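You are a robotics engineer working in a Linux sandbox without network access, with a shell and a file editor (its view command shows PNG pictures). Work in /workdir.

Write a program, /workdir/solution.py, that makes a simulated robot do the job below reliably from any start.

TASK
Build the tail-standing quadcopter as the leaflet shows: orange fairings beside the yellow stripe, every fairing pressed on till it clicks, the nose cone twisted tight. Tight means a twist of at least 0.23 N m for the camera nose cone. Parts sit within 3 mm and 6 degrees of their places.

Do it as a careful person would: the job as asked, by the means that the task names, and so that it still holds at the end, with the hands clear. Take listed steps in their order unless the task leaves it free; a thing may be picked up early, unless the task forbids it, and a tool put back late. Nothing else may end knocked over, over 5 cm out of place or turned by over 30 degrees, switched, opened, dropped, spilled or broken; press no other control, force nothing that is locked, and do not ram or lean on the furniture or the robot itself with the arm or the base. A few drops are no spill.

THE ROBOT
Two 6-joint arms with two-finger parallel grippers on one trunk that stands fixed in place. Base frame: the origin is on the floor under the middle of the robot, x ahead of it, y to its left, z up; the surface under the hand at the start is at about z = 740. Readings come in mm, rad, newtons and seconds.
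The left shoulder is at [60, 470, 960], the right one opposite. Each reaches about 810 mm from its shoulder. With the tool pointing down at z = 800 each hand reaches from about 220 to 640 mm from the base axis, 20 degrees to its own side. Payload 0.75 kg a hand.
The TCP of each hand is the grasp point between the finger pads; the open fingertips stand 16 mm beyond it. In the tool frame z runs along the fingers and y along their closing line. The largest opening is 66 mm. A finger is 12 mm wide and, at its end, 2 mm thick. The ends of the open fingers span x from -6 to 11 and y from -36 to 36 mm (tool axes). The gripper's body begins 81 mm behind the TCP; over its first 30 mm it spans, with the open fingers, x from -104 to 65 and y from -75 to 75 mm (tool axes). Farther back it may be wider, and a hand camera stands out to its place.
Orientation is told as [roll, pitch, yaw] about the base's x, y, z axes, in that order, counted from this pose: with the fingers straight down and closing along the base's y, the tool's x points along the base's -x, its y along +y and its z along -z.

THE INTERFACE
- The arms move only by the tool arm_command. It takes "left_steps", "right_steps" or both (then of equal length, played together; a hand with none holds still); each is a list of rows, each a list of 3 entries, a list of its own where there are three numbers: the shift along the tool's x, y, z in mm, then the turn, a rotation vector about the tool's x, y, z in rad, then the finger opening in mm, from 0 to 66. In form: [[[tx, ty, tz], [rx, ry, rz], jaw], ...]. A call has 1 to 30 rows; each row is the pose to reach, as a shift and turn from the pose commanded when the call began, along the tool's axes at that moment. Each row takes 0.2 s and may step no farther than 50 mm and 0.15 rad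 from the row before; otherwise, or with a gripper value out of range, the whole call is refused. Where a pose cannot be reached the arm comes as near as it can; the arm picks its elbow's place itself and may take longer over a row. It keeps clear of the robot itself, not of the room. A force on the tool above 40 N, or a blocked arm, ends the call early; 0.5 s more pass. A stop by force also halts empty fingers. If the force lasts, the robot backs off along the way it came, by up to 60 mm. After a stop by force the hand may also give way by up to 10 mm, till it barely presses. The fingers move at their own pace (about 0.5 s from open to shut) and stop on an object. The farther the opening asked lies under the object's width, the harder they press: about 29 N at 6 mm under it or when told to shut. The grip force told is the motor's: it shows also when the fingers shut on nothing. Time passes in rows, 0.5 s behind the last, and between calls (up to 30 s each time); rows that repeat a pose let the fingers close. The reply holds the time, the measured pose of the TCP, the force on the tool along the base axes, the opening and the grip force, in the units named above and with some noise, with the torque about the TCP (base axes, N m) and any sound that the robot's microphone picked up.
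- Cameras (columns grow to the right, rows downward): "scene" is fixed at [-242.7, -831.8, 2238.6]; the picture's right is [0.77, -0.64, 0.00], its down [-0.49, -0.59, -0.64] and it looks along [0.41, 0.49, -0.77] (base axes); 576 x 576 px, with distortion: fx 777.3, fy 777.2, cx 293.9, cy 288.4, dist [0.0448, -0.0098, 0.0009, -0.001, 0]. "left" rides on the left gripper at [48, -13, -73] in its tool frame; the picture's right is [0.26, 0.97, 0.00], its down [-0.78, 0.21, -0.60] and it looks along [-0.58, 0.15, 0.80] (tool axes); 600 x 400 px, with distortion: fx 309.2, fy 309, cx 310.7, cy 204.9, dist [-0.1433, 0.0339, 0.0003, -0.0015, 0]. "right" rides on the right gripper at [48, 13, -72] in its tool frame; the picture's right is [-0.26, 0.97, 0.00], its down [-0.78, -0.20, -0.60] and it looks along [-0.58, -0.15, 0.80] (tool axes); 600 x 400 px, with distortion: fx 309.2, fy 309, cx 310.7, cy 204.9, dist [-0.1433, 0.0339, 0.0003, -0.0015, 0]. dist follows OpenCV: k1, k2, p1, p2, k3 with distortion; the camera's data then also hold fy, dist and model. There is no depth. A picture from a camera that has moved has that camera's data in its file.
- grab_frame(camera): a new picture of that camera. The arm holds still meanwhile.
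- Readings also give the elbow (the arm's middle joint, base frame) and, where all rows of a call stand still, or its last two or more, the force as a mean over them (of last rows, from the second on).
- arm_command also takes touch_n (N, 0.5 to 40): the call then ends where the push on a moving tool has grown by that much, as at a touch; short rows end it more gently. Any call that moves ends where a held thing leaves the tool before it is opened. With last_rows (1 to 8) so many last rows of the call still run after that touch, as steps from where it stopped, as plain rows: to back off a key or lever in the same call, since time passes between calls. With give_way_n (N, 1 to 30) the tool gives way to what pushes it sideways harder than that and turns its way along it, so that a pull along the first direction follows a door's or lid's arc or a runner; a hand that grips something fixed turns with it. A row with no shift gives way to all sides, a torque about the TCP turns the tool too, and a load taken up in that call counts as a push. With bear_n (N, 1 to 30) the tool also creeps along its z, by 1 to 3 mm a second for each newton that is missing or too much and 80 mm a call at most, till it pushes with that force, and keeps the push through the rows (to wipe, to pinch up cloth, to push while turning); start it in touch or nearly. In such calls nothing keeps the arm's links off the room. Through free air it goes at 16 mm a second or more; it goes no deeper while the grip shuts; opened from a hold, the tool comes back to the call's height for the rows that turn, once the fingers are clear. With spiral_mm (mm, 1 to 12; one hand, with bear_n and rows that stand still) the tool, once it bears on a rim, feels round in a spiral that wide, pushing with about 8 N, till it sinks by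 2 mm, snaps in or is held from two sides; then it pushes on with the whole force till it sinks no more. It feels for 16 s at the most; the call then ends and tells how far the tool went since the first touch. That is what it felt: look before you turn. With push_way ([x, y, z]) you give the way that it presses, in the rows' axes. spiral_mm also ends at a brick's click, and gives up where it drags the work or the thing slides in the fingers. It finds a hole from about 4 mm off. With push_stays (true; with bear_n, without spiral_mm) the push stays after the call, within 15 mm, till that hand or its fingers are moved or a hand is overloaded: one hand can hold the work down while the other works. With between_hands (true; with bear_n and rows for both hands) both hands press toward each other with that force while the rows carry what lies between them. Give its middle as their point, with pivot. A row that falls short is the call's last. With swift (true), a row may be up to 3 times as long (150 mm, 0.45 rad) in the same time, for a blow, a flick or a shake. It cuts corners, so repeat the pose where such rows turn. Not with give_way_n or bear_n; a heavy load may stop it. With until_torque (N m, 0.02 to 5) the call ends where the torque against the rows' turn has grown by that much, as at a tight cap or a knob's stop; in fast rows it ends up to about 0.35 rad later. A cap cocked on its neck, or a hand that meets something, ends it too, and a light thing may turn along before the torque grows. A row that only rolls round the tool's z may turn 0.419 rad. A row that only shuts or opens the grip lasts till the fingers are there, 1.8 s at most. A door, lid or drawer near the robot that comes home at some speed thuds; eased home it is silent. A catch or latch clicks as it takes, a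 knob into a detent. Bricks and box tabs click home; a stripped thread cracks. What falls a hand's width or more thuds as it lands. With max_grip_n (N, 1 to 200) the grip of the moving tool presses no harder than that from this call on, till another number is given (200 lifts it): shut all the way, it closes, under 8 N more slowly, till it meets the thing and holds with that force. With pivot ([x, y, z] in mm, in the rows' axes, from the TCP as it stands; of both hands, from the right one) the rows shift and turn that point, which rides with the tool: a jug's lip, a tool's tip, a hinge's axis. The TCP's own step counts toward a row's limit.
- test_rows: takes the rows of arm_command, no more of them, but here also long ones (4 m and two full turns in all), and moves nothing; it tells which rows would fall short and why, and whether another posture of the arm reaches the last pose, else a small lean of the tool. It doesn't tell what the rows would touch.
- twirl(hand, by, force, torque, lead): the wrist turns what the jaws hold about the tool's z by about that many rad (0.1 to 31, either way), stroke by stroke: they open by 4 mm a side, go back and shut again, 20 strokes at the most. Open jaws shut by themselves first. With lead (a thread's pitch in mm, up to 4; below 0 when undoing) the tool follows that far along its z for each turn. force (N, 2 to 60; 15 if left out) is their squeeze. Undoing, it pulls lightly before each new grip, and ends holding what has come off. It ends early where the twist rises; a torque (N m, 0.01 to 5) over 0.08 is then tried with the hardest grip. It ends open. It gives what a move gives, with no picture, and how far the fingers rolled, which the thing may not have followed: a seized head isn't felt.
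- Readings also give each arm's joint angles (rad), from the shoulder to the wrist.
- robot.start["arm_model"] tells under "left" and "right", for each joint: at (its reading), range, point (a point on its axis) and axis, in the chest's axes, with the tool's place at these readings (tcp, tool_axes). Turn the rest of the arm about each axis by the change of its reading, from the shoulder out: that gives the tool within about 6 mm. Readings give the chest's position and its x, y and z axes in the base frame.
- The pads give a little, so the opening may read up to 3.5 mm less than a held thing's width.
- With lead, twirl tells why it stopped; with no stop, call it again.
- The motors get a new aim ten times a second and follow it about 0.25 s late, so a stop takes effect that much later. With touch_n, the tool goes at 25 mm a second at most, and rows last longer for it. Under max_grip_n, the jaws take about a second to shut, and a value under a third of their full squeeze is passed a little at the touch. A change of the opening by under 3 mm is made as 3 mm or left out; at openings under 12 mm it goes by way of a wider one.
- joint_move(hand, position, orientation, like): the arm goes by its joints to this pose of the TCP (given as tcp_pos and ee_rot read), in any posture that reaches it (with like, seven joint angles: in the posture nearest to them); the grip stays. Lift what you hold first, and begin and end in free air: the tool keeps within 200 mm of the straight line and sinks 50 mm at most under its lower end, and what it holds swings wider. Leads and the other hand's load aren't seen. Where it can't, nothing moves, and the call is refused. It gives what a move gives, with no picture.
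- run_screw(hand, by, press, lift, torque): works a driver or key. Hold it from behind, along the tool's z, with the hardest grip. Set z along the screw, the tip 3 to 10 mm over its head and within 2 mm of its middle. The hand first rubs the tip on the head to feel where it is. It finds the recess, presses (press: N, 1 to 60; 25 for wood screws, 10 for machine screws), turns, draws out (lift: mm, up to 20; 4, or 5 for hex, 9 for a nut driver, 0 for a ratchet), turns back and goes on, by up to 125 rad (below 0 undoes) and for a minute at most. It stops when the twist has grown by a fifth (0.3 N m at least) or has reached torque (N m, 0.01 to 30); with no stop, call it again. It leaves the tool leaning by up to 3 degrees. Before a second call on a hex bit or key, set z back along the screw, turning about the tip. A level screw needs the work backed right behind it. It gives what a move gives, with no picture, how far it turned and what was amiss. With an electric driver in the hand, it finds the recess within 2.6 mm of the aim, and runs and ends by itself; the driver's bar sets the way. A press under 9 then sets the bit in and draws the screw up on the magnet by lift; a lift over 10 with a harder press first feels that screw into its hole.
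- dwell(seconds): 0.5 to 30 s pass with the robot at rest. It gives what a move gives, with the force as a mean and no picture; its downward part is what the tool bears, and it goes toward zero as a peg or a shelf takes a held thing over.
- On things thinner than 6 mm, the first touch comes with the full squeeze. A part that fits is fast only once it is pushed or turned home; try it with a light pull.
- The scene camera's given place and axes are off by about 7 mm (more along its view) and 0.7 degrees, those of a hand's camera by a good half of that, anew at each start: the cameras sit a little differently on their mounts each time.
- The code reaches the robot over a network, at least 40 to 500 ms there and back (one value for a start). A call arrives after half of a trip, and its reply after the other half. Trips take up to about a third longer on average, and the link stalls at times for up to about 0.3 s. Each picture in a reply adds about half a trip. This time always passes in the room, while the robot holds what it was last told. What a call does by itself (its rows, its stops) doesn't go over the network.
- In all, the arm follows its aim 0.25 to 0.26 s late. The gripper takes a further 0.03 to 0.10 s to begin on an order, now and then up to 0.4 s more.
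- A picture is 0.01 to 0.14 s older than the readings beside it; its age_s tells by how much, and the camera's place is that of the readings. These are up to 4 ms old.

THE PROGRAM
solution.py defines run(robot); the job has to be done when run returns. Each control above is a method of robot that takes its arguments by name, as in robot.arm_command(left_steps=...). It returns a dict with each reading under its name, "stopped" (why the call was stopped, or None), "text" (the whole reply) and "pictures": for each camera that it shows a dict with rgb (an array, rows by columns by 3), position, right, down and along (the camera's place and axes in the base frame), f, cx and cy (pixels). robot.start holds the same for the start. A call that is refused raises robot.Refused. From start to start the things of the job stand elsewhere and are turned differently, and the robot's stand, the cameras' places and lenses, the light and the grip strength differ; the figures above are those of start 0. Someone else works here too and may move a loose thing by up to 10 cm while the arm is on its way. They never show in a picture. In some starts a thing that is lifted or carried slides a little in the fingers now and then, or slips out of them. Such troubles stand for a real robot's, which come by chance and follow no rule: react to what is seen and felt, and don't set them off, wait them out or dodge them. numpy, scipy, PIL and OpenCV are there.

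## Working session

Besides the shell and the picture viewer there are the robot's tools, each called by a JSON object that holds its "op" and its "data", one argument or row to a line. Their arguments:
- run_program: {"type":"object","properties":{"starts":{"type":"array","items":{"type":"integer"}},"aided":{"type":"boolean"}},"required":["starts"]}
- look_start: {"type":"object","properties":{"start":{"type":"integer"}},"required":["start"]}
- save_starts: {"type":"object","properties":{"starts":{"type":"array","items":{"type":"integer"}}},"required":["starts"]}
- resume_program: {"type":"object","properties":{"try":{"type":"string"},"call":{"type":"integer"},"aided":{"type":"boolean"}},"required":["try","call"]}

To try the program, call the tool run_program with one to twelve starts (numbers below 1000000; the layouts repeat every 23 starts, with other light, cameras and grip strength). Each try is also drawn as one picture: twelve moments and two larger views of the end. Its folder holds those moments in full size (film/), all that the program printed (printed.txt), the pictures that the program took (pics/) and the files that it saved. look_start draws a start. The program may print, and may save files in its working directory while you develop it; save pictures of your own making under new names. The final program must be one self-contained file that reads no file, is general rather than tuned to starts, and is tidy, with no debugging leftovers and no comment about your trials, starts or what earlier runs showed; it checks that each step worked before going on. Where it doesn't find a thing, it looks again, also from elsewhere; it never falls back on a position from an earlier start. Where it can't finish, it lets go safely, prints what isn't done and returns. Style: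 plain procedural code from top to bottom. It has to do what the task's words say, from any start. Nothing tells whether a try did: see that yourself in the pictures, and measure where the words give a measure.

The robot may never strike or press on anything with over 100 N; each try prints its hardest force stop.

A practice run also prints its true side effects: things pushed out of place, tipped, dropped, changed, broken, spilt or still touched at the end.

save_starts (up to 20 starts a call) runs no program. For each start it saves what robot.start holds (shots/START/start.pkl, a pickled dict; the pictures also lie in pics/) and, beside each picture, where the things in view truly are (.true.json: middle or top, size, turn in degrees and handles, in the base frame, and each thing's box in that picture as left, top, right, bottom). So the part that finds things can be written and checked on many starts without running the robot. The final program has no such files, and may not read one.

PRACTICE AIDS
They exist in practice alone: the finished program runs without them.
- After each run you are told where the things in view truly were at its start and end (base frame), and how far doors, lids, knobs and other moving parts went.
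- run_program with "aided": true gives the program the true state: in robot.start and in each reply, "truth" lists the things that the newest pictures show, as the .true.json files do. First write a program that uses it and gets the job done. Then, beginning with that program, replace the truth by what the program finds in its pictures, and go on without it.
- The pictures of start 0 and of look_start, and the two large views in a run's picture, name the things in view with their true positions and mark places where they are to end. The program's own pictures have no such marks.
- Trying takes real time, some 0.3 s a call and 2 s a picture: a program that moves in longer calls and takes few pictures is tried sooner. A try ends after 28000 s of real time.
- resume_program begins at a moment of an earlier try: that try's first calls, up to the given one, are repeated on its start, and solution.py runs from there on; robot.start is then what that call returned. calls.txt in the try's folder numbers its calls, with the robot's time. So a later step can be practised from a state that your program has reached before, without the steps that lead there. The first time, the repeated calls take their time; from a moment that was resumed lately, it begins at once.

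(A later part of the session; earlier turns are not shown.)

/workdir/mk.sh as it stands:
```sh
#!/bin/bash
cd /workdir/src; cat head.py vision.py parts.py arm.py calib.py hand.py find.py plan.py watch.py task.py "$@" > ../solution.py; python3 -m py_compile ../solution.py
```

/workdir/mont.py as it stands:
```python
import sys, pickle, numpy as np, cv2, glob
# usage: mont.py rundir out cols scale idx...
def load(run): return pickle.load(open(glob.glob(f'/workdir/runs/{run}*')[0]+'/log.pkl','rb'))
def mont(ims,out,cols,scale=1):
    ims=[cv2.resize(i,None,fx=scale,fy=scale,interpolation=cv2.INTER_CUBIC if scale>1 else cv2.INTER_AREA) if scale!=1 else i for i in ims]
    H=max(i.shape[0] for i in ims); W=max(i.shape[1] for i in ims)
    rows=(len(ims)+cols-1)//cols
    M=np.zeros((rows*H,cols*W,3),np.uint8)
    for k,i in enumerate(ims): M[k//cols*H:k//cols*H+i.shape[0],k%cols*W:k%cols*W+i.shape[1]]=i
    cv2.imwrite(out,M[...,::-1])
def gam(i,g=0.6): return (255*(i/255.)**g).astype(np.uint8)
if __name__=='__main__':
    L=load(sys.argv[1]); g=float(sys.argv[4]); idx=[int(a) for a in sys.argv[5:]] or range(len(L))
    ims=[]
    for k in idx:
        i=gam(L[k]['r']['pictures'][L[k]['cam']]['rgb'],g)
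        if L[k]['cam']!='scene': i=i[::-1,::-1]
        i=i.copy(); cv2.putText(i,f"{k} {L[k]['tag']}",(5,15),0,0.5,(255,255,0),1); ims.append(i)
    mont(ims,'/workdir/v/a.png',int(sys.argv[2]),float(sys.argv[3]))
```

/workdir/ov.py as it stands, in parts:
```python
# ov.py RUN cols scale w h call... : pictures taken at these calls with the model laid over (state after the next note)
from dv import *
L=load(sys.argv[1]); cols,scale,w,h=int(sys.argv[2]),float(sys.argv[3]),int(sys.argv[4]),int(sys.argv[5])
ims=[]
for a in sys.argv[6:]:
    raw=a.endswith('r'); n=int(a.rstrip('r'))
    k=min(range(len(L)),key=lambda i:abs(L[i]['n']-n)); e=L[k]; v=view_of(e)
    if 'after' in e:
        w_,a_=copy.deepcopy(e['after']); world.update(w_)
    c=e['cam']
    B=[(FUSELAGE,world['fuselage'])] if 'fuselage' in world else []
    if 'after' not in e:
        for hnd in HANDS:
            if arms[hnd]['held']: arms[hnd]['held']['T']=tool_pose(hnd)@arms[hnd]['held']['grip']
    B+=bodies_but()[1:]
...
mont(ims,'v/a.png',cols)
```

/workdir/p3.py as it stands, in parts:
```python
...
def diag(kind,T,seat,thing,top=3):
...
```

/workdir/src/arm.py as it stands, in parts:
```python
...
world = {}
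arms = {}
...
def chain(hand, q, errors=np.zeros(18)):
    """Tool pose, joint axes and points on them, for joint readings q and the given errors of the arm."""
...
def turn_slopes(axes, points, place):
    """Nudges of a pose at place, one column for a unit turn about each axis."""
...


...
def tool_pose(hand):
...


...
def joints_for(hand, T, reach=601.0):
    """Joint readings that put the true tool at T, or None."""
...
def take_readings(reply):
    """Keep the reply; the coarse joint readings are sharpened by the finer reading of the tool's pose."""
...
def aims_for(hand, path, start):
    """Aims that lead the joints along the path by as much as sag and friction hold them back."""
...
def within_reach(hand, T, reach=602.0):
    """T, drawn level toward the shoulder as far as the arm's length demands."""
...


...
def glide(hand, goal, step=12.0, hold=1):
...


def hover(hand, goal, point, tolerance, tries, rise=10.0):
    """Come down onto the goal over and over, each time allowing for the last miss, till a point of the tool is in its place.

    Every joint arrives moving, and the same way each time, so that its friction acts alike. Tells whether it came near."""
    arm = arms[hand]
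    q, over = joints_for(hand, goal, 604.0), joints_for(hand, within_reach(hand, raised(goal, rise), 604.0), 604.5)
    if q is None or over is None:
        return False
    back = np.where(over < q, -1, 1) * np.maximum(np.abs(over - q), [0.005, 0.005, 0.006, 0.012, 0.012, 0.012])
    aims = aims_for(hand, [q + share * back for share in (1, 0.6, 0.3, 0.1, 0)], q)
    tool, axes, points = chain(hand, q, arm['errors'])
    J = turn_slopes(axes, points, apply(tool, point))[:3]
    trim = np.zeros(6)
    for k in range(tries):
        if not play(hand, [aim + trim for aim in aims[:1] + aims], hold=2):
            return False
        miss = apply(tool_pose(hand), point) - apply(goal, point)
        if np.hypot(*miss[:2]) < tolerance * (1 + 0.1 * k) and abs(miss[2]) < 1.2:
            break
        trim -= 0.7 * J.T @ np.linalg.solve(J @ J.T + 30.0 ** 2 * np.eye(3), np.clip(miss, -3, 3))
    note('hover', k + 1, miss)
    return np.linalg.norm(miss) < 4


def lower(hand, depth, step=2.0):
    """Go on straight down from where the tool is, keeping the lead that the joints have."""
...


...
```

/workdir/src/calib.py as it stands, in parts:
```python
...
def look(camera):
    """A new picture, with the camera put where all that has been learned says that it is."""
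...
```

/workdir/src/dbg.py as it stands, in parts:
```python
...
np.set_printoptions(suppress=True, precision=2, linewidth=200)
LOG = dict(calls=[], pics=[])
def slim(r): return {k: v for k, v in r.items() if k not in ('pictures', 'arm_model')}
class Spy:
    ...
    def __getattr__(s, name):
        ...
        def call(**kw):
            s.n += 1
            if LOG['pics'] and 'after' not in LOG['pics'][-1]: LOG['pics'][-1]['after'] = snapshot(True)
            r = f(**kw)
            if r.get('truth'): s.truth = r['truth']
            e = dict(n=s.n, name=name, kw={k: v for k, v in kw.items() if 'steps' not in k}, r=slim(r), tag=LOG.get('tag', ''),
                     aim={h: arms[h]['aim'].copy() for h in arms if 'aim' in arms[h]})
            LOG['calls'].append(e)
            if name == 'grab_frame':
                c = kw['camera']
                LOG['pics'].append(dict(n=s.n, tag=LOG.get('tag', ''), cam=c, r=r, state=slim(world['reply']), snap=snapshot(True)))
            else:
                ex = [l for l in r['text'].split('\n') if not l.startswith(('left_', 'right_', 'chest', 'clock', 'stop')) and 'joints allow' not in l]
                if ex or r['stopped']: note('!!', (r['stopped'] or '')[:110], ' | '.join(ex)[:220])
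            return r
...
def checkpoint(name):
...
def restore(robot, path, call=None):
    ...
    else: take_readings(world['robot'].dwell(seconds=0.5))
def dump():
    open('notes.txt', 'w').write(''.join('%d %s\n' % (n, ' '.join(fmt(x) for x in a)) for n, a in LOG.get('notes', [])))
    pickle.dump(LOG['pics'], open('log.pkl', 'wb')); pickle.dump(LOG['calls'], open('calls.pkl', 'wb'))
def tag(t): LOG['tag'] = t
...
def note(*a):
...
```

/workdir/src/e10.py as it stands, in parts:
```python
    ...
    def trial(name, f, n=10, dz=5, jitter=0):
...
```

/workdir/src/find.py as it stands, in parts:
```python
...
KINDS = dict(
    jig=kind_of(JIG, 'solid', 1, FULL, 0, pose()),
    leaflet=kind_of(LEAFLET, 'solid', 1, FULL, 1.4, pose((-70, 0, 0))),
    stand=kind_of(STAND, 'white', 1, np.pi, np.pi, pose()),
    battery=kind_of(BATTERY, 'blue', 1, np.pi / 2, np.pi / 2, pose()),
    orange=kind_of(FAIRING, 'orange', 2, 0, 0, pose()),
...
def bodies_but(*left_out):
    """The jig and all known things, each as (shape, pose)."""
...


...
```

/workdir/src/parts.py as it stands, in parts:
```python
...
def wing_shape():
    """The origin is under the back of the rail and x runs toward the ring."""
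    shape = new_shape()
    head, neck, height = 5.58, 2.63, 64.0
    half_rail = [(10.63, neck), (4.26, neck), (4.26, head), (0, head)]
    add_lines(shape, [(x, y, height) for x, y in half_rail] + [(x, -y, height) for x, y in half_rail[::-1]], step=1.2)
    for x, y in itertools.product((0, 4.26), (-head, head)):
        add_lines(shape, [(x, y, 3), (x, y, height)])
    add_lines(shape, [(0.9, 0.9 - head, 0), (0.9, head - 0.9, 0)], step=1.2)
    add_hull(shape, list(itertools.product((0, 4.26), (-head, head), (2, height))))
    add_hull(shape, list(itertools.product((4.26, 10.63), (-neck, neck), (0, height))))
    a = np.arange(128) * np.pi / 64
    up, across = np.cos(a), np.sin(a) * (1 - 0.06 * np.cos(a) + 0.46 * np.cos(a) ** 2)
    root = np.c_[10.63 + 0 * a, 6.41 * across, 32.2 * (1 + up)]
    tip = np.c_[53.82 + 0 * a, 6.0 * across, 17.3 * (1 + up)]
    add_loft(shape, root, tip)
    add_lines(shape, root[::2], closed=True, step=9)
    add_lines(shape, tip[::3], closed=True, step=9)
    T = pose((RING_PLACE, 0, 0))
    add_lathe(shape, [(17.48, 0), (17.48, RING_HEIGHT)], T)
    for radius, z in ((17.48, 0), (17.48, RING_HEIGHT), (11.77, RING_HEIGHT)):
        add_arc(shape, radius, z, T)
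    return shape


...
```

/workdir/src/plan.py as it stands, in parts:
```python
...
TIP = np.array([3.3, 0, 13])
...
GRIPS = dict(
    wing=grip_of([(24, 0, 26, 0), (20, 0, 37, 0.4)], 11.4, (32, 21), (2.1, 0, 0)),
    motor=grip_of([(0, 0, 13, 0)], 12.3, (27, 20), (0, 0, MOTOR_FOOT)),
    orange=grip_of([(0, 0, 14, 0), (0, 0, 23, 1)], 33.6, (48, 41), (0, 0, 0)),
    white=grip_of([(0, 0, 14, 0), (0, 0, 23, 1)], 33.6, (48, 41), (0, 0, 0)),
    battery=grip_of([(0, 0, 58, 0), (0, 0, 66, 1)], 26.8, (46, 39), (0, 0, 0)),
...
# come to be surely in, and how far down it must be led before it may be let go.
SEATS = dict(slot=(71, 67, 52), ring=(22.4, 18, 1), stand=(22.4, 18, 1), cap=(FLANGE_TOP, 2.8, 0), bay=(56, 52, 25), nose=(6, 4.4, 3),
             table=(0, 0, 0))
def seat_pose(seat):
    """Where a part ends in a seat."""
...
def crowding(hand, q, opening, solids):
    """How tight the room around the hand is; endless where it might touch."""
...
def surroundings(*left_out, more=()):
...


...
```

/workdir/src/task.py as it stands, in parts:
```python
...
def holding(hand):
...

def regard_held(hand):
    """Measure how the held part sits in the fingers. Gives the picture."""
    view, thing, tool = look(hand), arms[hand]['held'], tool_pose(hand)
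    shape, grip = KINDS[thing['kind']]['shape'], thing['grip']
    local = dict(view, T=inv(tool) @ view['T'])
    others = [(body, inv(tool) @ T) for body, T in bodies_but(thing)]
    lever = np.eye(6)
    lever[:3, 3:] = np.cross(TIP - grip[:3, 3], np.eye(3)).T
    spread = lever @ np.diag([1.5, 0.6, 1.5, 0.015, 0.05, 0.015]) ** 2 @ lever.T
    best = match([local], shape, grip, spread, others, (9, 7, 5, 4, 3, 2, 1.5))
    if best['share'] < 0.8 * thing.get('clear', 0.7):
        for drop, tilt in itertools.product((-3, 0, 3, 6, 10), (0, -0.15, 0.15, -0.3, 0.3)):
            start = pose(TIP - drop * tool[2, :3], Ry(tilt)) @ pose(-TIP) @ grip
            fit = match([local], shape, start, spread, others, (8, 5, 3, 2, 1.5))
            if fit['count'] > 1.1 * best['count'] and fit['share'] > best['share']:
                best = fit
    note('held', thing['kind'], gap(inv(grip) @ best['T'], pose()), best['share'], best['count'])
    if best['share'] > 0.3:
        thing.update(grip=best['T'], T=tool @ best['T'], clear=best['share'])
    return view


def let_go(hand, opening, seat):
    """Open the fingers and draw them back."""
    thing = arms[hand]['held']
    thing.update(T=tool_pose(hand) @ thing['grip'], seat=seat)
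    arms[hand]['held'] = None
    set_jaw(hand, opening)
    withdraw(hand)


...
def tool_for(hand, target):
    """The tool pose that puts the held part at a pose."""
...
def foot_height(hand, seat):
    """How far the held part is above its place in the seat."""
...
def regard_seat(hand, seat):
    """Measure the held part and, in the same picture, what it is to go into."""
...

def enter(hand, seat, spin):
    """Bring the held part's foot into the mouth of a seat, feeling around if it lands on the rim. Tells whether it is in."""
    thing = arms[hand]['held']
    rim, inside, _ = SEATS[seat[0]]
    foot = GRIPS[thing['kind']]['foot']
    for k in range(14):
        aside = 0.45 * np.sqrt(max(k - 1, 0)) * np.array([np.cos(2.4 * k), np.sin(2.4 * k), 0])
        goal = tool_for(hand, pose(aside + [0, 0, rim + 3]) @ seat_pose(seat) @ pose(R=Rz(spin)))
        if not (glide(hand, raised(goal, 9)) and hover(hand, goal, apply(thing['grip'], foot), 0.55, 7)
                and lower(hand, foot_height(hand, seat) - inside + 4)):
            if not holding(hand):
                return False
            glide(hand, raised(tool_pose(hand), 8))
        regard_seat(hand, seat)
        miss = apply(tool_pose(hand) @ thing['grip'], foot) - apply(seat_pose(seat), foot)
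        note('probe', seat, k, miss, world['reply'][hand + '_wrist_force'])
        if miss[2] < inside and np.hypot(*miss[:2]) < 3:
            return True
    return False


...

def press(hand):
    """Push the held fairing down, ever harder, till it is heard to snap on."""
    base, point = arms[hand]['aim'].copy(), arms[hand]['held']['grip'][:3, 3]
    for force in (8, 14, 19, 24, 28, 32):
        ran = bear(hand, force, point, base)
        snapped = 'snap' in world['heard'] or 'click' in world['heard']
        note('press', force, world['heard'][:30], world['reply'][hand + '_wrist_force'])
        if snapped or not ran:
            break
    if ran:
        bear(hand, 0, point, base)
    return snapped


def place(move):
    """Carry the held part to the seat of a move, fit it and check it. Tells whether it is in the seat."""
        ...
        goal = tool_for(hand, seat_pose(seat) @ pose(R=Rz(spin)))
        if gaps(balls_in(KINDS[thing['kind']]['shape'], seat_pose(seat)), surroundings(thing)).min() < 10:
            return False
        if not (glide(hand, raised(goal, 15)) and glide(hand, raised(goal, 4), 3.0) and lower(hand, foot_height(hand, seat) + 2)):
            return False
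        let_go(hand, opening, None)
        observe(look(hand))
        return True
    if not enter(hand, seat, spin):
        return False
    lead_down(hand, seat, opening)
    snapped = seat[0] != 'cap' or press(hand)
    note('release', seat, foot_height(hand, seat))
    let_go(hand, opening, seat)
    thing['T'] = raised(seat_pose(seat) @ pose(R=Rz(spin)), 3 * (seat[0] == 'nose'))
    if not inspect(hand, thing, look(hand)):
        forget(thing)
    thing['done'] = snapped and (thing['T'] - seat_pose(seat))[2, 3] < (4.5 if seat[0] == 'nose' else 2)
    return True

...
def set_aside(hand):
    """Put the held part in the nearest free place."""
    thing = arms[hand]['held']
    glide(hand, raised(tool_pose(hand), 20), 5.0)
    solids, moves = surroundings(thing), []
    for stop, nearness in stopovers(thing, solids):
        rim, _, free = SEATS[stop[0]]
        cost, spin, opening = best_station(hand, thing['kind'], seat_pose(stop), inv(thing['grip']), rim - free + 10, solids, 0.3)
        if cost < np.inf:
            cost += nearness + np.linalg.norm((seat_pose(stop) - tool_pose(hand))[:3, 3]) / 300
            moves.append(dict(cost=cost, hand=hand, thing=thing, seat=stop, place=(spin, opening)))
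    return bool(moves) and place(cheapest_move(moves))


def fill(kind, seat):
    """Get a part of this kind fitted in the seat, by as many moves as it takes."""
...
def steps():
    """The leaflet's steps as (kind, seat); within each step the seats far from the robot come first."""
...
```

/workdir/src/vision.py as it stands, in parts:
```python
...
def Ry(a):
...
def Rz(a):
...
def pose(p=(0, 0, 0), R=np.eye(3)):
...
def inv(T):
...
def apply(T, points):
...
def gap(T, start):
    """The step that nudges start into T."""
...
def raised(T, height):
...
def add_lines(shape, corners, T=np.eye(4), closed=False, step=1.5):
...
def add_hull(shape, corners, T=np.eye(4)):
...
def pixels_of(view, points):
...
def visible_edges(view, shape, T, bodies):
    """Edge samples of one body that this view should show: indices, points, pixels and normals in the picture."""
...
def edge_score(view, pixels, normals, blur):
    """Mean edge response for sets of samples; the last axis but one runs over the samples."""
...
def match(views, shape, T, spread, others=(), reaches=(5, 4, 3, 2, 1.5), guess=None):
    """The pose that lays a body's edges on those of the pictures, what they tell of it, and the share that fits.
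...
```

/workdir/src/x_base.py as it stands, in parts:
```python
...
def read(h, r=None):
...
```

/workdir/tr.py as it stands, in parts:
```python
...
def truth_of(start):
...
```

View /workdir/v/a.png

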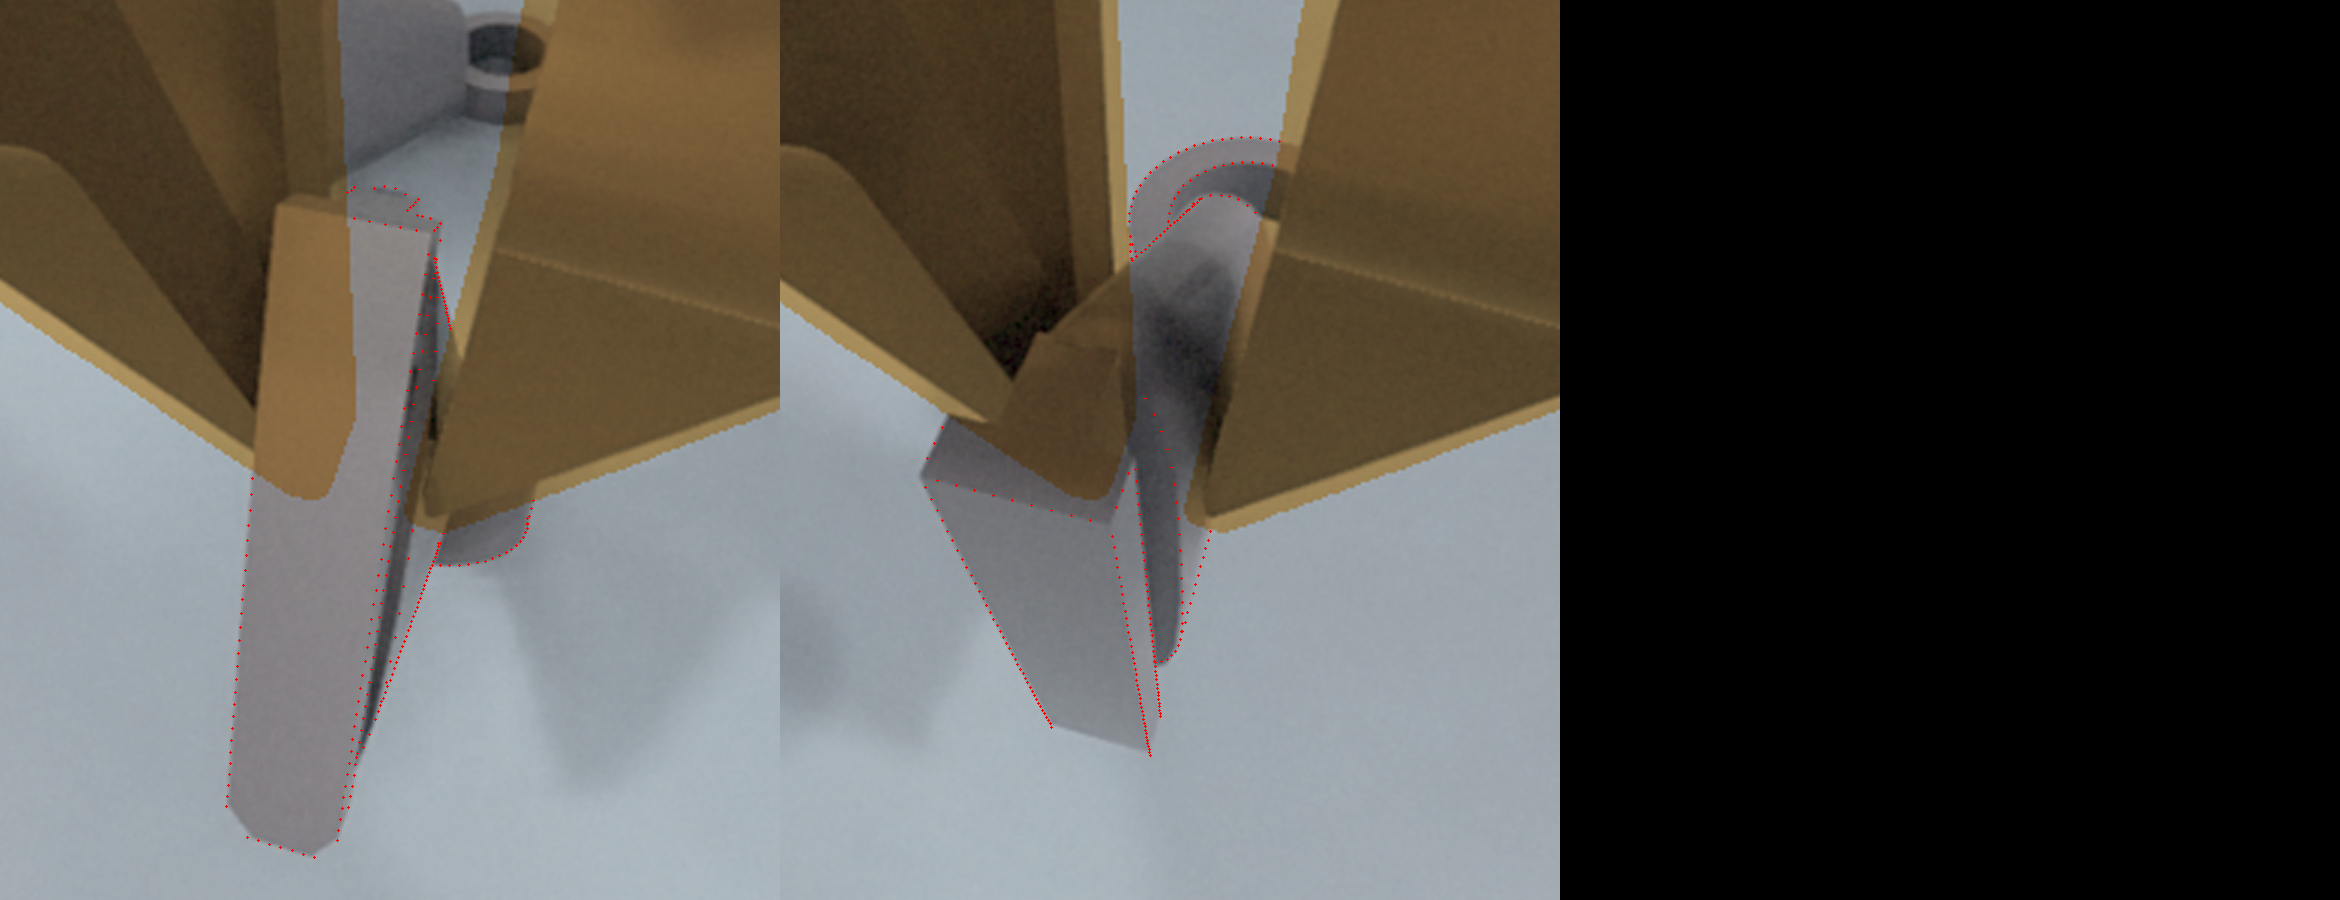

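```bash
cd /workdir && python3 - <<'E'
import re
s=open('src/parts.py').read()
s=s.replace("""        add_lines(shape, [(x, y, 3), (x, y, height)])
    add_lines(shape, [(0.9, 0.9 - head, 0), (0.9, head - 0.9, 0)], step=1.2)
    add_hull(shape, list(itertools.product((0, 4.26), (-head, head), (2, height))))
""","""        add_lines(shape, [(x, y, 4), (x, y, height)])
    toe = [(x, y, 0) for x in (0.85, 3.4) for y in (-3.35, 3.35)]
    add_lines(shape, [(0, -head, 4), toe[0], toe[1], (0, head, 4)], step=1.2)
    add_hull(shape, toe + list(itertools.product((0, 4.26), (-head, head), (4, height))))
""")
open('src/parts.py','w').write(s)

s=open('src/arm.py').read()
a=s.index("    q, over = joints_for(hand, goal, 604.0)"); b=s.index("    tool, axes, points = chain(hand, q, arm['errors'])\n    J = turn_slopes(axes, points, apply(tool, point))[:3]")
s=s[:a]+"""    q, over, under = (joints_for(hand, within_reach(hand, raised(goal, height), 604.0), 604.5) for height in (0, rise, -8))
    if q is None or over is None or under is None:
        return False
    back = np.where(under > q, -1, 1) * np.maximum(np.abs(over - q), [0.005, 0.005, 0.006, 0.012, 0.012, 0.012])
    aims = aims_for(hand, [q + share * back for share in (1, 0.6, 0.35, 0.15, 0)], q)
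"""+s[b:]
open('src/arm.py','w').write(s)

s=open('src/plan.py').read()
s=s.replace("slot=(71, 67, 52)","slot=(71, 58, 50)")
open('src/plan.py','w').write(s)

s=open('src/task.py').read()
a=s.index("def regard_held"); b=s.index("def let_go")
s=s[:a]+'''def slid_poses(view, shape, grip, others):
    """The few best fitting poses, in the tool's frame, that a part may have slid to between the fingers."""
    shifts = np.array([(x, 0, z) for x in range(-18, 19) for z in range(-18, 19)])
    trials = []
    for tilt in np.arange(-0.9, 0.91, 0.05):
        T = pose(TIP, Ry(tilt)) @ pose(-TIP) @ grip
        _, points, _, normals = visible_edges(view, shape, T, [(shape, T)] + others)
        if len(points) > 20:
            every = len(points) // 120 + 1
            score = edge_score(view, pixels_of(view, apply(T, points[::every]) + shifts[:, None]), normals[::every], 2.0)
            trials.append((score.max(), pose(shifts[score.argmax()]) @ T))
    return [T for _, T in sorted(trials, key=lambda trial: -trial[0])[:8]]


def regard_held(hand):
    """Measure how the held part sits in the fingers. Gives the picture."""
    view, thing, tool = look(hand), arms[hand]['held'], tool_pose(hand)
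    shape, grip = KINDS[thing['kind']]['shape'], thing['grip']
    local = dict(view, T=inv(tool) @ view['T'])
    others = [(body, inv(tool) @ T) for body, T in bodies_but(thing)]
    lever = np.eye(6)
    lever[:3, 3:] = np.cross(TIP - grip[:3, 3], np.eye(3)).T
    spread = lever @ np.diag([1.5, 0.6, 1.5, 0.015, 0.05, 0.015]) ** 2 @ lever.T
    best = match([local], shape, grip, spread, others, (9, 7, 5, 4, 3, 2, 1.5))
    for start in slid_poses(local, shape, grip, others) if best['share'] < 0.85 * thing['clear'] else ():
        fit = match([local], shape, start, spread, others, (6, 4, 3, 2, 1.5))
        if fit['count'] * fit['share'] > 1.15 * best['count'] * best['share']:
            best = fit
    note('held', thing['kind'], gap(inv(grip) @ best['T'], pose()), best['share'], best['count'])
    if best['share'] > 0.3:
        thing.update(grip=best['T'], T=tool @ best['T'], clear=best['share'])
    return view


'''+s[b:]
a=s.index("def enter("); b=s.index("def press(")
s=s[:a]+'''def descend(hand, seat, height, step):
    """Lower the held part step by step to a height above its place. Tells whether it got there without being held up."""
    expected = foot_height(hand, seat)
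    while foot_height(hand, seat) > height + 0.7:
        depth = min(step, foot_height(hand, seat) - height + 1)
        expected -= depth
        if not lower(hand, depth) or foot_height(hand, seat) - expected > 4.5:
            return False
    return True


def enter(hand, seat, spin):
    """Bring the held part's foot into the mouth of a seat, trying around if it lands on the rim. Tells whether it is in."""
    thing = arms[hand]['held']
    rim, inside, _ = SEATS[seat[0]]
    foot = GRIPS[thing['kind']]['foot']
    spot = 0
    for _ in range(16):
        aside = 0.5 * np.sqrt(spot) * np.array([np.cos(2.4 * spot), np.sin(2.4 * spot), 0])
        goal = tool_for(hand, pose(aside + [0, 0, rim + 2]) @ seat_pose(seat) @ pose(R=Rz(spin)))
        if glide(hand, raised(goal, 9)) and hover(hand, goal, apply(thing['grip'], foot), 0.5, 8):
            descend(hand, seat, inside - 1, 8.0)
        if not holding(hand):
            return False
        regard_seat(hand, seat)
        miss = apply(tool_pose(hand) @ thing['grip'], foot) - apply(seat_pose(seat), foot)
        note('probe', seat, spot, miss @ seat_pose(seat)[:3, :3], world['reply'][hand + '_wrist_force'])
        if miss[2] < inside and np.hypot(*miss[:2]) < 3:
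            return True
        spot += np.hypot(*(miss - aside)[:2]) < 0.9
        glide(hand, raised(tool_pose(hand), rim + 4 - miss[2]), 4.0)
    return False


def lead_down(hand, seat, opening):
    """Lead the part on down as far as the fingers have room. Tells whether it may be let go."""
    solids, start, height = surroundings(arms[hand]['held']), tool_pose(hand), foot_height(hand, seat)
    depth = 0
    while depth < height + 1:
        q = joints_for(hand, raised(start, -depth - 2), 604.0)
        if q is None or crowding(hand, q, opening, solids) > 2.2:
            break
        depth += 2
    descend(hand, seat, min(height - depth, SEATS[seat[0]][2]), 14.0)
    return foot_height(hand, seat) < SEATS[seat[0]][2] + 2.5


'''+s[b:]
s=s.replace("""    if not enter(hand, seat, spin):
        return False
    lead_down(hand, seat, opening)
""","""    if not (enter(hand, seat, spin) and lead_down(hand, seat, opening)):
        if holding(hand):
            glide(hand, raised(tool_pose(hand), rim + 10 - foot_height(hand, seat)), 4.0)
        return False
""")
s=s.replace("    glide(hand, raised(tool_pose(hand), 20), 5.0)\n    solids, moves","    solids, moves")
open('src/task.py','w').write(s)

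s=open('src/dbg.py').read()
s=s.replace("            r = f(**kw)\n","            t0 = time.time(); r = f(**kw); LOG['t_' + name] = LOG.get('t_' + name, 0) + time.time() - t0\n")
s=s.replace("def dump():\n","def dump():\n    print('real', int(time.time() - T0), {k[2:]: int(v) for k, v in LOG.items() if k.startswith('t_')})\n")
s=s.replace("LOG = dict(calls=[], pics=[])\n","LOG = dict(calls=[], pics=[]); T0 = time.time()\n")
open('src/dbg.py','w').write(s)
E
cat > src/e23.py <<'E'
@guarded
def run(robot):
    restore(robot, '022_start0/cp_0.pkl')
    for i, (kind, seat) in list(enumerate(steps()))[1:4]:
        ok = fill(kind, seat); print(kind, seat, ok, world['robot'].n)
        if not ok: break
        world['filled'].append(seat)
        take_readings(world['robot'].dwell(seconds=0.5)); checkpoint(str(i))
E
./mk.sh dbg.py e23.py
```

```text
(no output)
```

{"op": "resume_program", "data": {
  "try": "022_start0",
  "call": 93
}}

```text
start 0: the program ran to its end; ended at 473 s after 145 calls; force stops 0; side effects: none; picture: runs/023_start0/film.png
truly, at the start (base frame, mm): wing middle [564.0, 131.0, 772.0], turned 19.0 degrees; wing motor middle [451.0, -175.0, 771.0], turned -38.0 degrees; wing middle [473.0, 229.0, 772.0], turned -7.0 degrees; wing motor middle [418.0, -218.0, 771.0], turned -38.0 degrees; wing middle [404.0, 320.0, 772.0], turned -17.0 degrees; wing motor middle [385.0, -260.0, 771.0], turned -38.0 degrees; wing middle [532.0, 406.0, 772.0], turned -8.0 degrees; wing motor middle [352.0, -303.0, 771.0], turned -38.0 degrees; blue battery middle [682.0, -196.0, 777.0], turned -67.0 degrees; white fairing middle [612.0, -233.0, 761.0], turned 1.0 degrees; white fairing middle [625.0, -387.0, 761.0], turned -30.0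 degrees; orange fairing middle [551.0, -174.0, 761.0], turned 14.0 degrees; orange fairing middle [546.0, -271.0, 761.0], turned 6.0 degrees; camera nose cone middle [686.0, -299.0, 778.0], turned -77.0 degrees; motor stand middle [402.0, -239.0, 759.0], turned -128.0 degrees; striped fuselage middle [525.0, 0.0, 812.0], turned -90.0 degrees
truly, at the end (base frame, mm): wing middle [481.0, -44.0, 838.0], turned -134.0 degrees; wing motor middle [451.0, -175.0, 771.0], turned -38.0 degrees; wing middle [570.0, -44.0, 838.0], turned -45.0 degrees; wing motor middle [418.0, -218.0, 771.0], turned -38.0 degrees; wing middle [607.0, 86.0, 777.0], turned 56.0 degrees; wing motor middle [385.0, -260.0, 771.0], turned -38.0 degrees; wing middle [482.0, 45.0, 838.0], turned 135.0 degrees; wing motor middle [352.0, -303.0, 771.0], turned -38.0 degrees; blue battery middle [682.0, -196.0, 777.0], turned -67.0 degrees; white fairing middle [612.0, -233.0, 761.0], turned 1.0 degrees; white fairing middle [625.0, -387.0, 761.0], turned -30.0 degrees; orange fairing middle [551.0, -174.0, 761.0], turned 14.0 degrees; orange fairing middle [546.0, -271.0, 761.0], turned 6.0 degrees; camera nose cone middle [686.0, -299.0, 778.0], turned -77.0 degrees; striped fuselage middle [525.0, 0.0, 812.0], turned -90.0 degrees; motor stand middle [402.0, -239.0, 759.0], turned -128.0 degrees
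wing ('slot', 3) True 134
CP 1 135
wing ('slot', 1) True 192
CP 2 193
wing ('slot', 2) True 237
CP 3 238
real 423 {'arm_command': 296, 'grab_frame': 32, 'dwell': 3}
```

```bash
cd /workdir; cat > nt.sh <<'E'
#!/bin/bash
grep -v -e recheck -e 'travel' -e ' jig ' -e 'found scene' $(ls -d runs/$1*)/notes.txt | cut -c1-${2:-150}
E
chmod +x nt.sh; ./nt.sh 023
```

```text
93 MOVE wing left (slot,3) 2.16 38.00
99 hover 1 [-0.4 0.8 -0.3]
100 gripped wing left 11.40 28.80
103 held wing [-0.5 0.6 0.23 0.02 0.00 -0.00] 0.79 167.33
103 fuselage [0.09 -0.3 0.21] 0.63 56.64
112 hover 8 [0.5 0.5 0.8]
115 held wing [0.06 -0.08 0.01 -0.00 0.00 -0.00] 0.78 151.48
115 fuselage [0.4 -0.3 0.5] 0.63 82.97
115 probe (slot,3) 0 [1.3 1.2 63.0] [-0.20 -1.5 4.7]
121 hover 4 [0.13 0.5 0.9]
125 held wing [0.07 0.00 0.01 -0.00 0.00 0.00] 0.76 135.67
125 fuselage [0.16 -0.07 0.3] 0.58 93.06
125 probe (slot,3) 0 [0.5 0.5 57.1] [1.7 -1.8 3.1]
127 release (slot,3) 33.35
134 seated wing (slot,3) [-0.12 0.9 -0.6 0.00] 0.69 0.95 0.92
135 MOVE wing left (table,(570,300,4.19)) 2.70 0.00
145 hover 3 [-0.7 0.4 -0.23]
146 gripped wing left 11.40 28.90
149 held wing [0.3 -0.7 0.25 -0.02 -0.01 -0.00] 0.69 171.69
155 MOVE wing left (slot,1) 0.17 20.00
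161 hover 1 [-0.18 -1.0 -0.24]
162 gripped wing left 11.40 29.10
165 held wing [0.25 0.5 0.9 0.02 -0.00 0.00] 0.63 125.55
165 fuselage [-0.15 0.9 -0.02] 0.85 307.24
173 hover 7 [0.01 -0.4 -1.0]
175 held wing [-5.8 -0.6 -0.05 -0.02 0.06 -0.00] 0.65 121.73
175 fuselage [0.17 0.7 -0.01] 0.89 230.43
175 probe (slot,1) 0 [-9.0 -0.3 71.9] [6.0 -6.3 10.5]
180 hover 3 [-0.15 -0.16 0.7]
184 held wing [-0.3 0.15 0.13 0.00 0.01 -0.00] 0.60 111.84
184 fuselage [0.6 0.5 0.01] 0.92 89.00
184 probe (slot,1) 0 [-0.7 -0.17 55.8] [0.20 -1.0 3.4]
189 release (slot,1) 0.68
192 seated wing (slot,1) [0.7 -0.04 0.4 0.00] 0.59 0.75 0.76
193 MOVE wing left (table,(295,-60,5.24)) 2.79 10.00
200 hover 2 [0.09 -0.3 -0.4]
201 gripped wing left 11.40 28.70
204 held wing [-5.6 0.13 -0.5 0.00 0.04 -0.00] 0.79 164.35
210 MOVE wing right (slot,2) 0.09 20.00
217 hover 1 [-0.06 0.03 -0.16]
218 gripped wing right 11.40 29.00
221 held wing [-5.3 0.4 -1.4 0.01 0.04 -0.01] 0.66 141.87
221 fuselage [0.9 -0.05 0.11] 0.87 186.74
226 hover 4 [0.08 0.15 0.5]
229 held wing [-0.16 0.13 0.03 0.00 0.00 -0.00] 0.67 143.27
229 fuselage [0.5 -0.3 0.14] 0.93 149.00
229 probe (slot,2) 0 [-0.16 0.11 56.3] [-1.7 -2.4 2.2]
234 release (slot,2) 0.43
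237 seated wing (slot,2) [0.09 0.8 0.5 0.01] 0.70 0.92 0.66
```

```bash
cd /workdir && python3 - <<'E'
from dv import *
L=load('023'); print([(e['n'],e['cam']) for e in L])
E
python3 ov.py 023 4 0.75 0 0 95r 103r 130r 134r 141r 143r 149r 155r 165r 175r 192r 196r
```

```text
[(95, 'left'), (97, 'left'), (103, 'left'), (115, 'left'), (125, 'left'), (130, 'left'), (134, 'right'), (139, 'left'), (141, 'left'), (149, 'left'), (155, 'left'), (157, 'left'), (159, 'left'), (165, 'left'), (175, 'left'), (184, 'left'), (192, 'left'), (195, 'left'), (197, 'left'), (204, 'left'), (210, 'left'), (213, 'right'), (215, 'right'), (221, 'right'), (229, 'right'), (237, 'right')]
```

View /workdir/v/a.png

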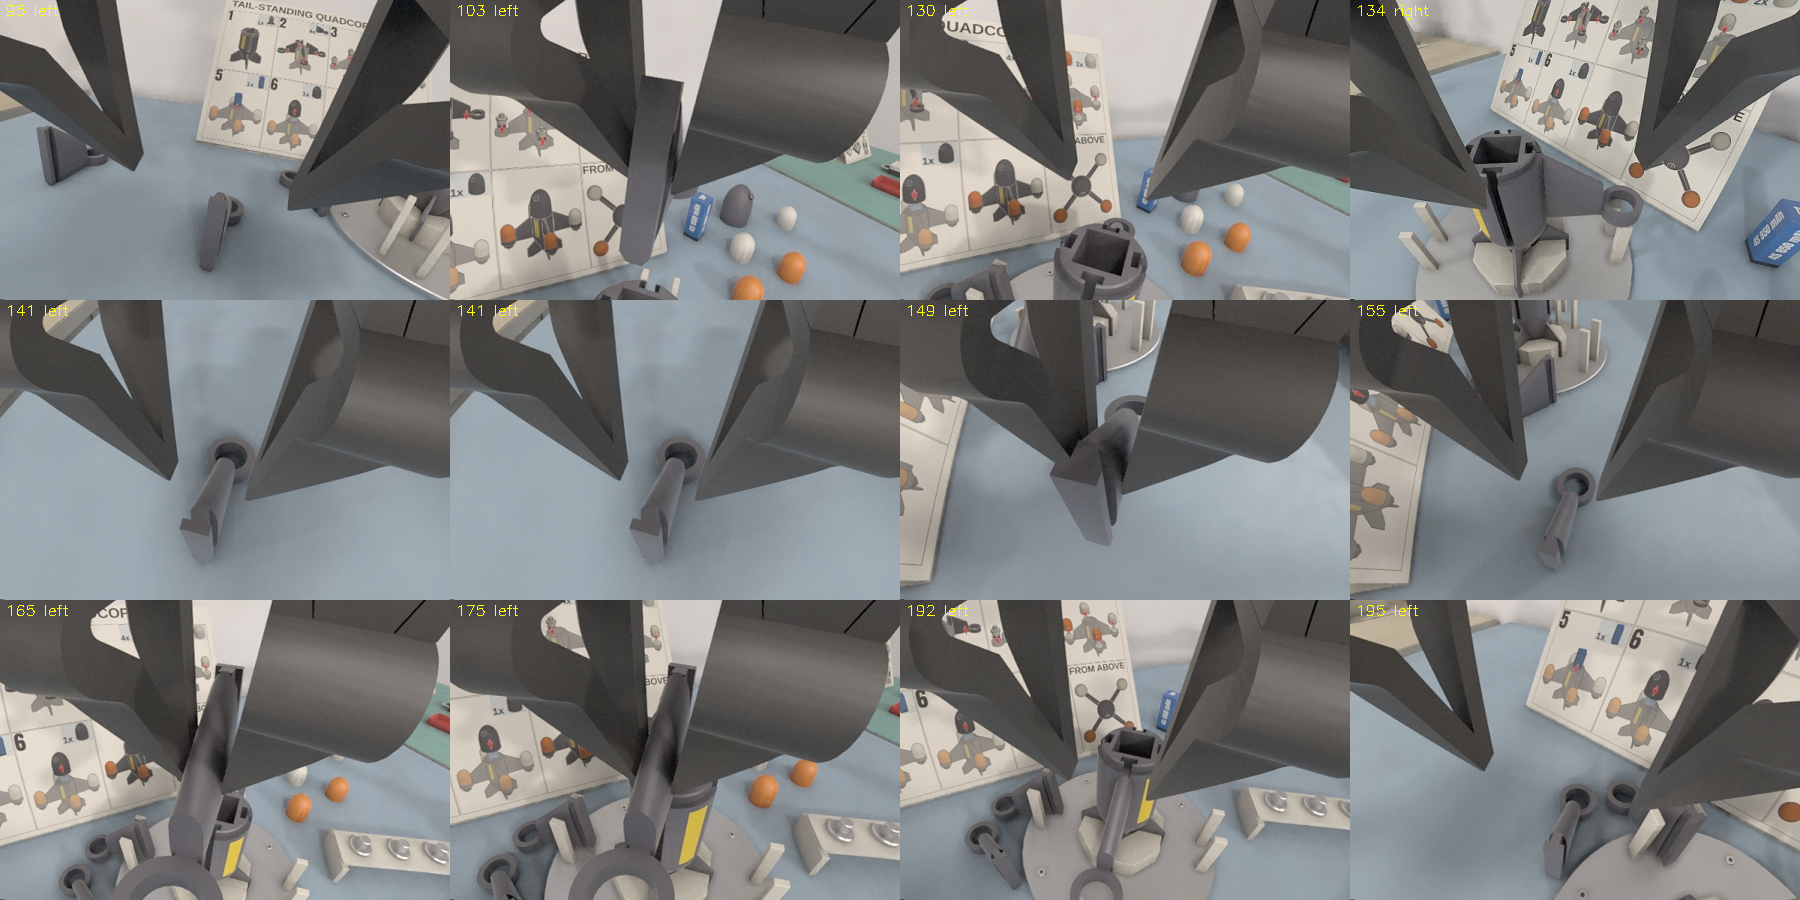

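```bash
cd /workdir && cat src/e17.py; cat runs/017_start0/printed.txt | cut -c1-170 | tail -40; cat runs/018_start0/printed.txt | cut -c1-170; python3 - <<'E'
from tr import *
o=[]
for s in range(23):
    t=truth_of(s)
    c=[x for x in t if x['name']=='camera nose cone']; f=[x for x in t if x['name']=='striped fuselage']
    o.append((s,[int(x['yaw']) for x in c],[int(x['yaw']) for x in f]))
print(o)
print([x for x in truth_of(0) if x['name'] in('camera nose cone','striped fuselage')])
E
```

```text
def twist(h, centre, angle, step=0.05):
    arm = arms[h]; T = tool_pose(h); n = int(abs(angle) / step) + 1
    path = [joints_for(h, pose(centre) @ pose(R=Rz(angle * (k + 1) / n)) @ pose(-centre) @ T, 604) for k in range(n)]
    return path
@guarded
def run(robot):
    restore(robot, '016_start0/cp_cone.pkl'); h = 'right'; G = arms[h]['G']; Q = world['Q']
    glide(h, up(Q @ inv(G), 20)); hover(h, up(Q @ inv(G), 8), apply(G, [0, 0, 0]), 0.35); look(h)
    for k in range(4):
        lower(h, 3); status(h, G, Q)
    look(h)
    take_readings(world['robot'].dwell(seconds=0.5)); checkpoint('seat')
    path = twist(h, (tool_pose(h) @ G)[:3, 3], -D(60)); lead = arms[h]['aim'] - arms[h]['q']
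    aims = aims_for(h, [joints_for(h, up(tool_at(h, q), -3), 604) for q in path], arms[h]['q'])
    for k in range(0, len(aims), 3):
        play(h, aims[k:k + 3], hold=1); status(h, G, Q)
    look(h); print(truth('camera nose cone'), truth('striped fuselage'))
    take_readings(world['robot'].dwell(seconds=0.5)); checkpoint('tw')
   hover [ 0.3 -0.3 -0. ] [-2. -0.  1.  5. -1. -5.]
   hover [ 0.6 -0.9 -0.4] [-3. -1.  5.  8. -3. -5.]
   hover [ 0.6  0.3 -0.5] [-0.  1.  1.  2. -4. -3.]
   hover [-0.5 -1.2 -2.8] [-1.  2.  4.  2.  1. -5.]
   hover [-0.4  0.2 -2. ] [ 0.  1.  7.  6. -7. -6.]
   hover [0.2 0.2 2.2] [-1. -4.  4.  7. -3. -5.]
   hover [-0.7 -0.  -0.3] [ 0. -1.  4.  1. -1. -1.]
 [-0.4  0.3  6.4] [0.1 0.  0.1] F [1. 1. 3.] M [-0.1   0.13  0.01] w 55.0 g 29
 [-0.1  1.   5.1] [ 0.4 -0.1 -0.1] F [2. 2. 4.] M [-0.19  0.19  0.08] w 55.0 g 29
 [0.2 1.6 4.9] [ 0.6 -0.1 -0.2] F [0. 0. 6.] M [-0.21  0.31  0.05] w 55.0 g 29
 [0.4 2.3 4.8] [ 0.9 -0.2 -0.1] F [4. 2. 8.] M [-0.21  0.29  0.08] w 55.0 g 29
CP seat 212
 [0.7 2.2 4.7] [ 1.2 -0.5 -8.8] F [11.  8.  0.] M [-0.14  0.3   0.18] w 55.0 g 29
 [0.9 2.3 4.5] [  1.3  -0.7 -17.2] F [11.  7.  0.] M [-0.11  0.3   0.15] w 55.0 g 28
 [1.4 2.  4.1] [  1.1  -0.6 -26. ] F [11. 10. -1.] M [-0.11  0.23  0.16] w 55.0 g 29
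 [1.8 2.1 3.9] [  1.   -0.7 -34.6] F [-11. -13.   2.] M [0.07 0.04 0.09] w 55.0 g 29
 [1.7 1.7 3.8] [  1.1  -0.9 -43. ] F [-10. -13.   3.] M [ 0.01 -0.12  0.13] w 55.0 g 29
 [2.2 1.1 3.7] [  1.1  -0.8 -51.7] F [ -9. -12.   1.] M [ 0.07 -0.02  0.18] w 55.0 g 29
 [2.5 0.9 3.4] [  0.9  -0.8 -60.3] F [ -9. -14.   1.] M [ 0.07 -0.05  0.16] w 55.0 g 28
[{'name': 'camera nose cone', 'centre': [526.0, 1.0, 910.0], 'size': [56.0, 56.0, 76.0], 'yaw': -75.0, 'tilt': 0, 'foot_top_z': [872.0, 949.0]}] [{'name': 'striped fusela
CP tw 221
[525.0, 1.0, 910.0] -75.0 [872.0, 948.0] -90.0
open [-0.2 -0.5 -0.6] [0.1 0.  0.1] F [-14. -11.   1.] M [-0.02 -0.05 -0.11] w 66.0 g 0
shut [ 0.1 -0.4 -0.3] [0.1 0.2 0.2] F [-16. -11.   1.] M [ 0.07 -0.11 -0.06] w 54.5 g 29
80.0 [-0.6 -0.1 -0.4] [ 0.  -0.   0.4] F [15. 11. -1.] M [0.07 0.14 0.23] w 54.5 g 29
75.0 [-0.5 -0.3 -0.7] [-0.2 -0.   0.2] F [16. 10. -2.] M [0.01 0.23 0.27] w 54.5 g 28
70.0 [-0.6 -0.6 -0.9] [-0.3 -0.   0.4] F [14. 11. -2.] M [0.04 0.24 0.27] w 54.5 g 29
65.0 [-0.5 -0.6 -0.8] [-0.2 -0.1  0.5] F [14. 10. -2.] M [-0.02  0.22  0.33] w 54.5 g 29
60.0 [-0.5 -0.7 -1.2] [ 0.1 -0.1  0.2] F [12.  9. -2.] M [-0.07  0.21  0.39] w 54.5 g 29
55.0 [-0.6 -0.6 -1.2] [-0.1 -0.   0.6] F [11.  8. -2.] M [-0.11  0.23  0.36] w 54.5 g 29
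50.0 [-1.3 -0.  -1.2] [-0.4  0.1  0.4] F [12.  9. -2.] M [0.04 0.47 0.57] w 54.0 g 27
45.0 [-0.7  0.2 -1.6] [-0.7 -0.7  1.5] F [14. 11. -3.] M [0.   0.19 1.01] w 54.0 g 28
[525.0, -1.0, 909.0] -105.0 [871.0, 947.0] -90.0
[(0, [-77], [-90]), (1, [-64], [-90]), (2, [-80], [-90]), (3, [-84], [-90]), (4, [-85], [-90]), (5, [-86], [-90]), (6, [-73], [-90]), (7, [-70], [-90]), (8, [-129], [-90]), (9, [-107], [-90]), (10, [-93], [-90]), (11, [-87], [-90]), (12, [-102], [-90]), (13, [-89], [-90]), (14, [-120], [-90]), (15, [-57], [-90]), (16, [-65], [-90]), (17, [-62], [-90]), (18, [-97], [-90]), (19, [-90], [-90]), (20, [-76], [-90]), (21, [-75], [-90]), (22, [-112], [-90])]
[{'name': 'camera nose cone', 'centre': [686.0, -299.0, 778.0], 'size': [56.0, 56.0, 76.0], 'yaw': -77.0, 'tilt': 0, 'foot_top_z': [740.0, 816.0], 'box': [-4, 246, 34, 257]}, {'name': 'striped fuselage', 'centre': [525.0, 0.0, 812.0], 'size': [67.0, 67.0, 131.0], 'yaw': -90.0, 'tilt': 0, 'foot_top_z': [746.0, 877.0], 'box': [150, 155, 217, 252]}]
```

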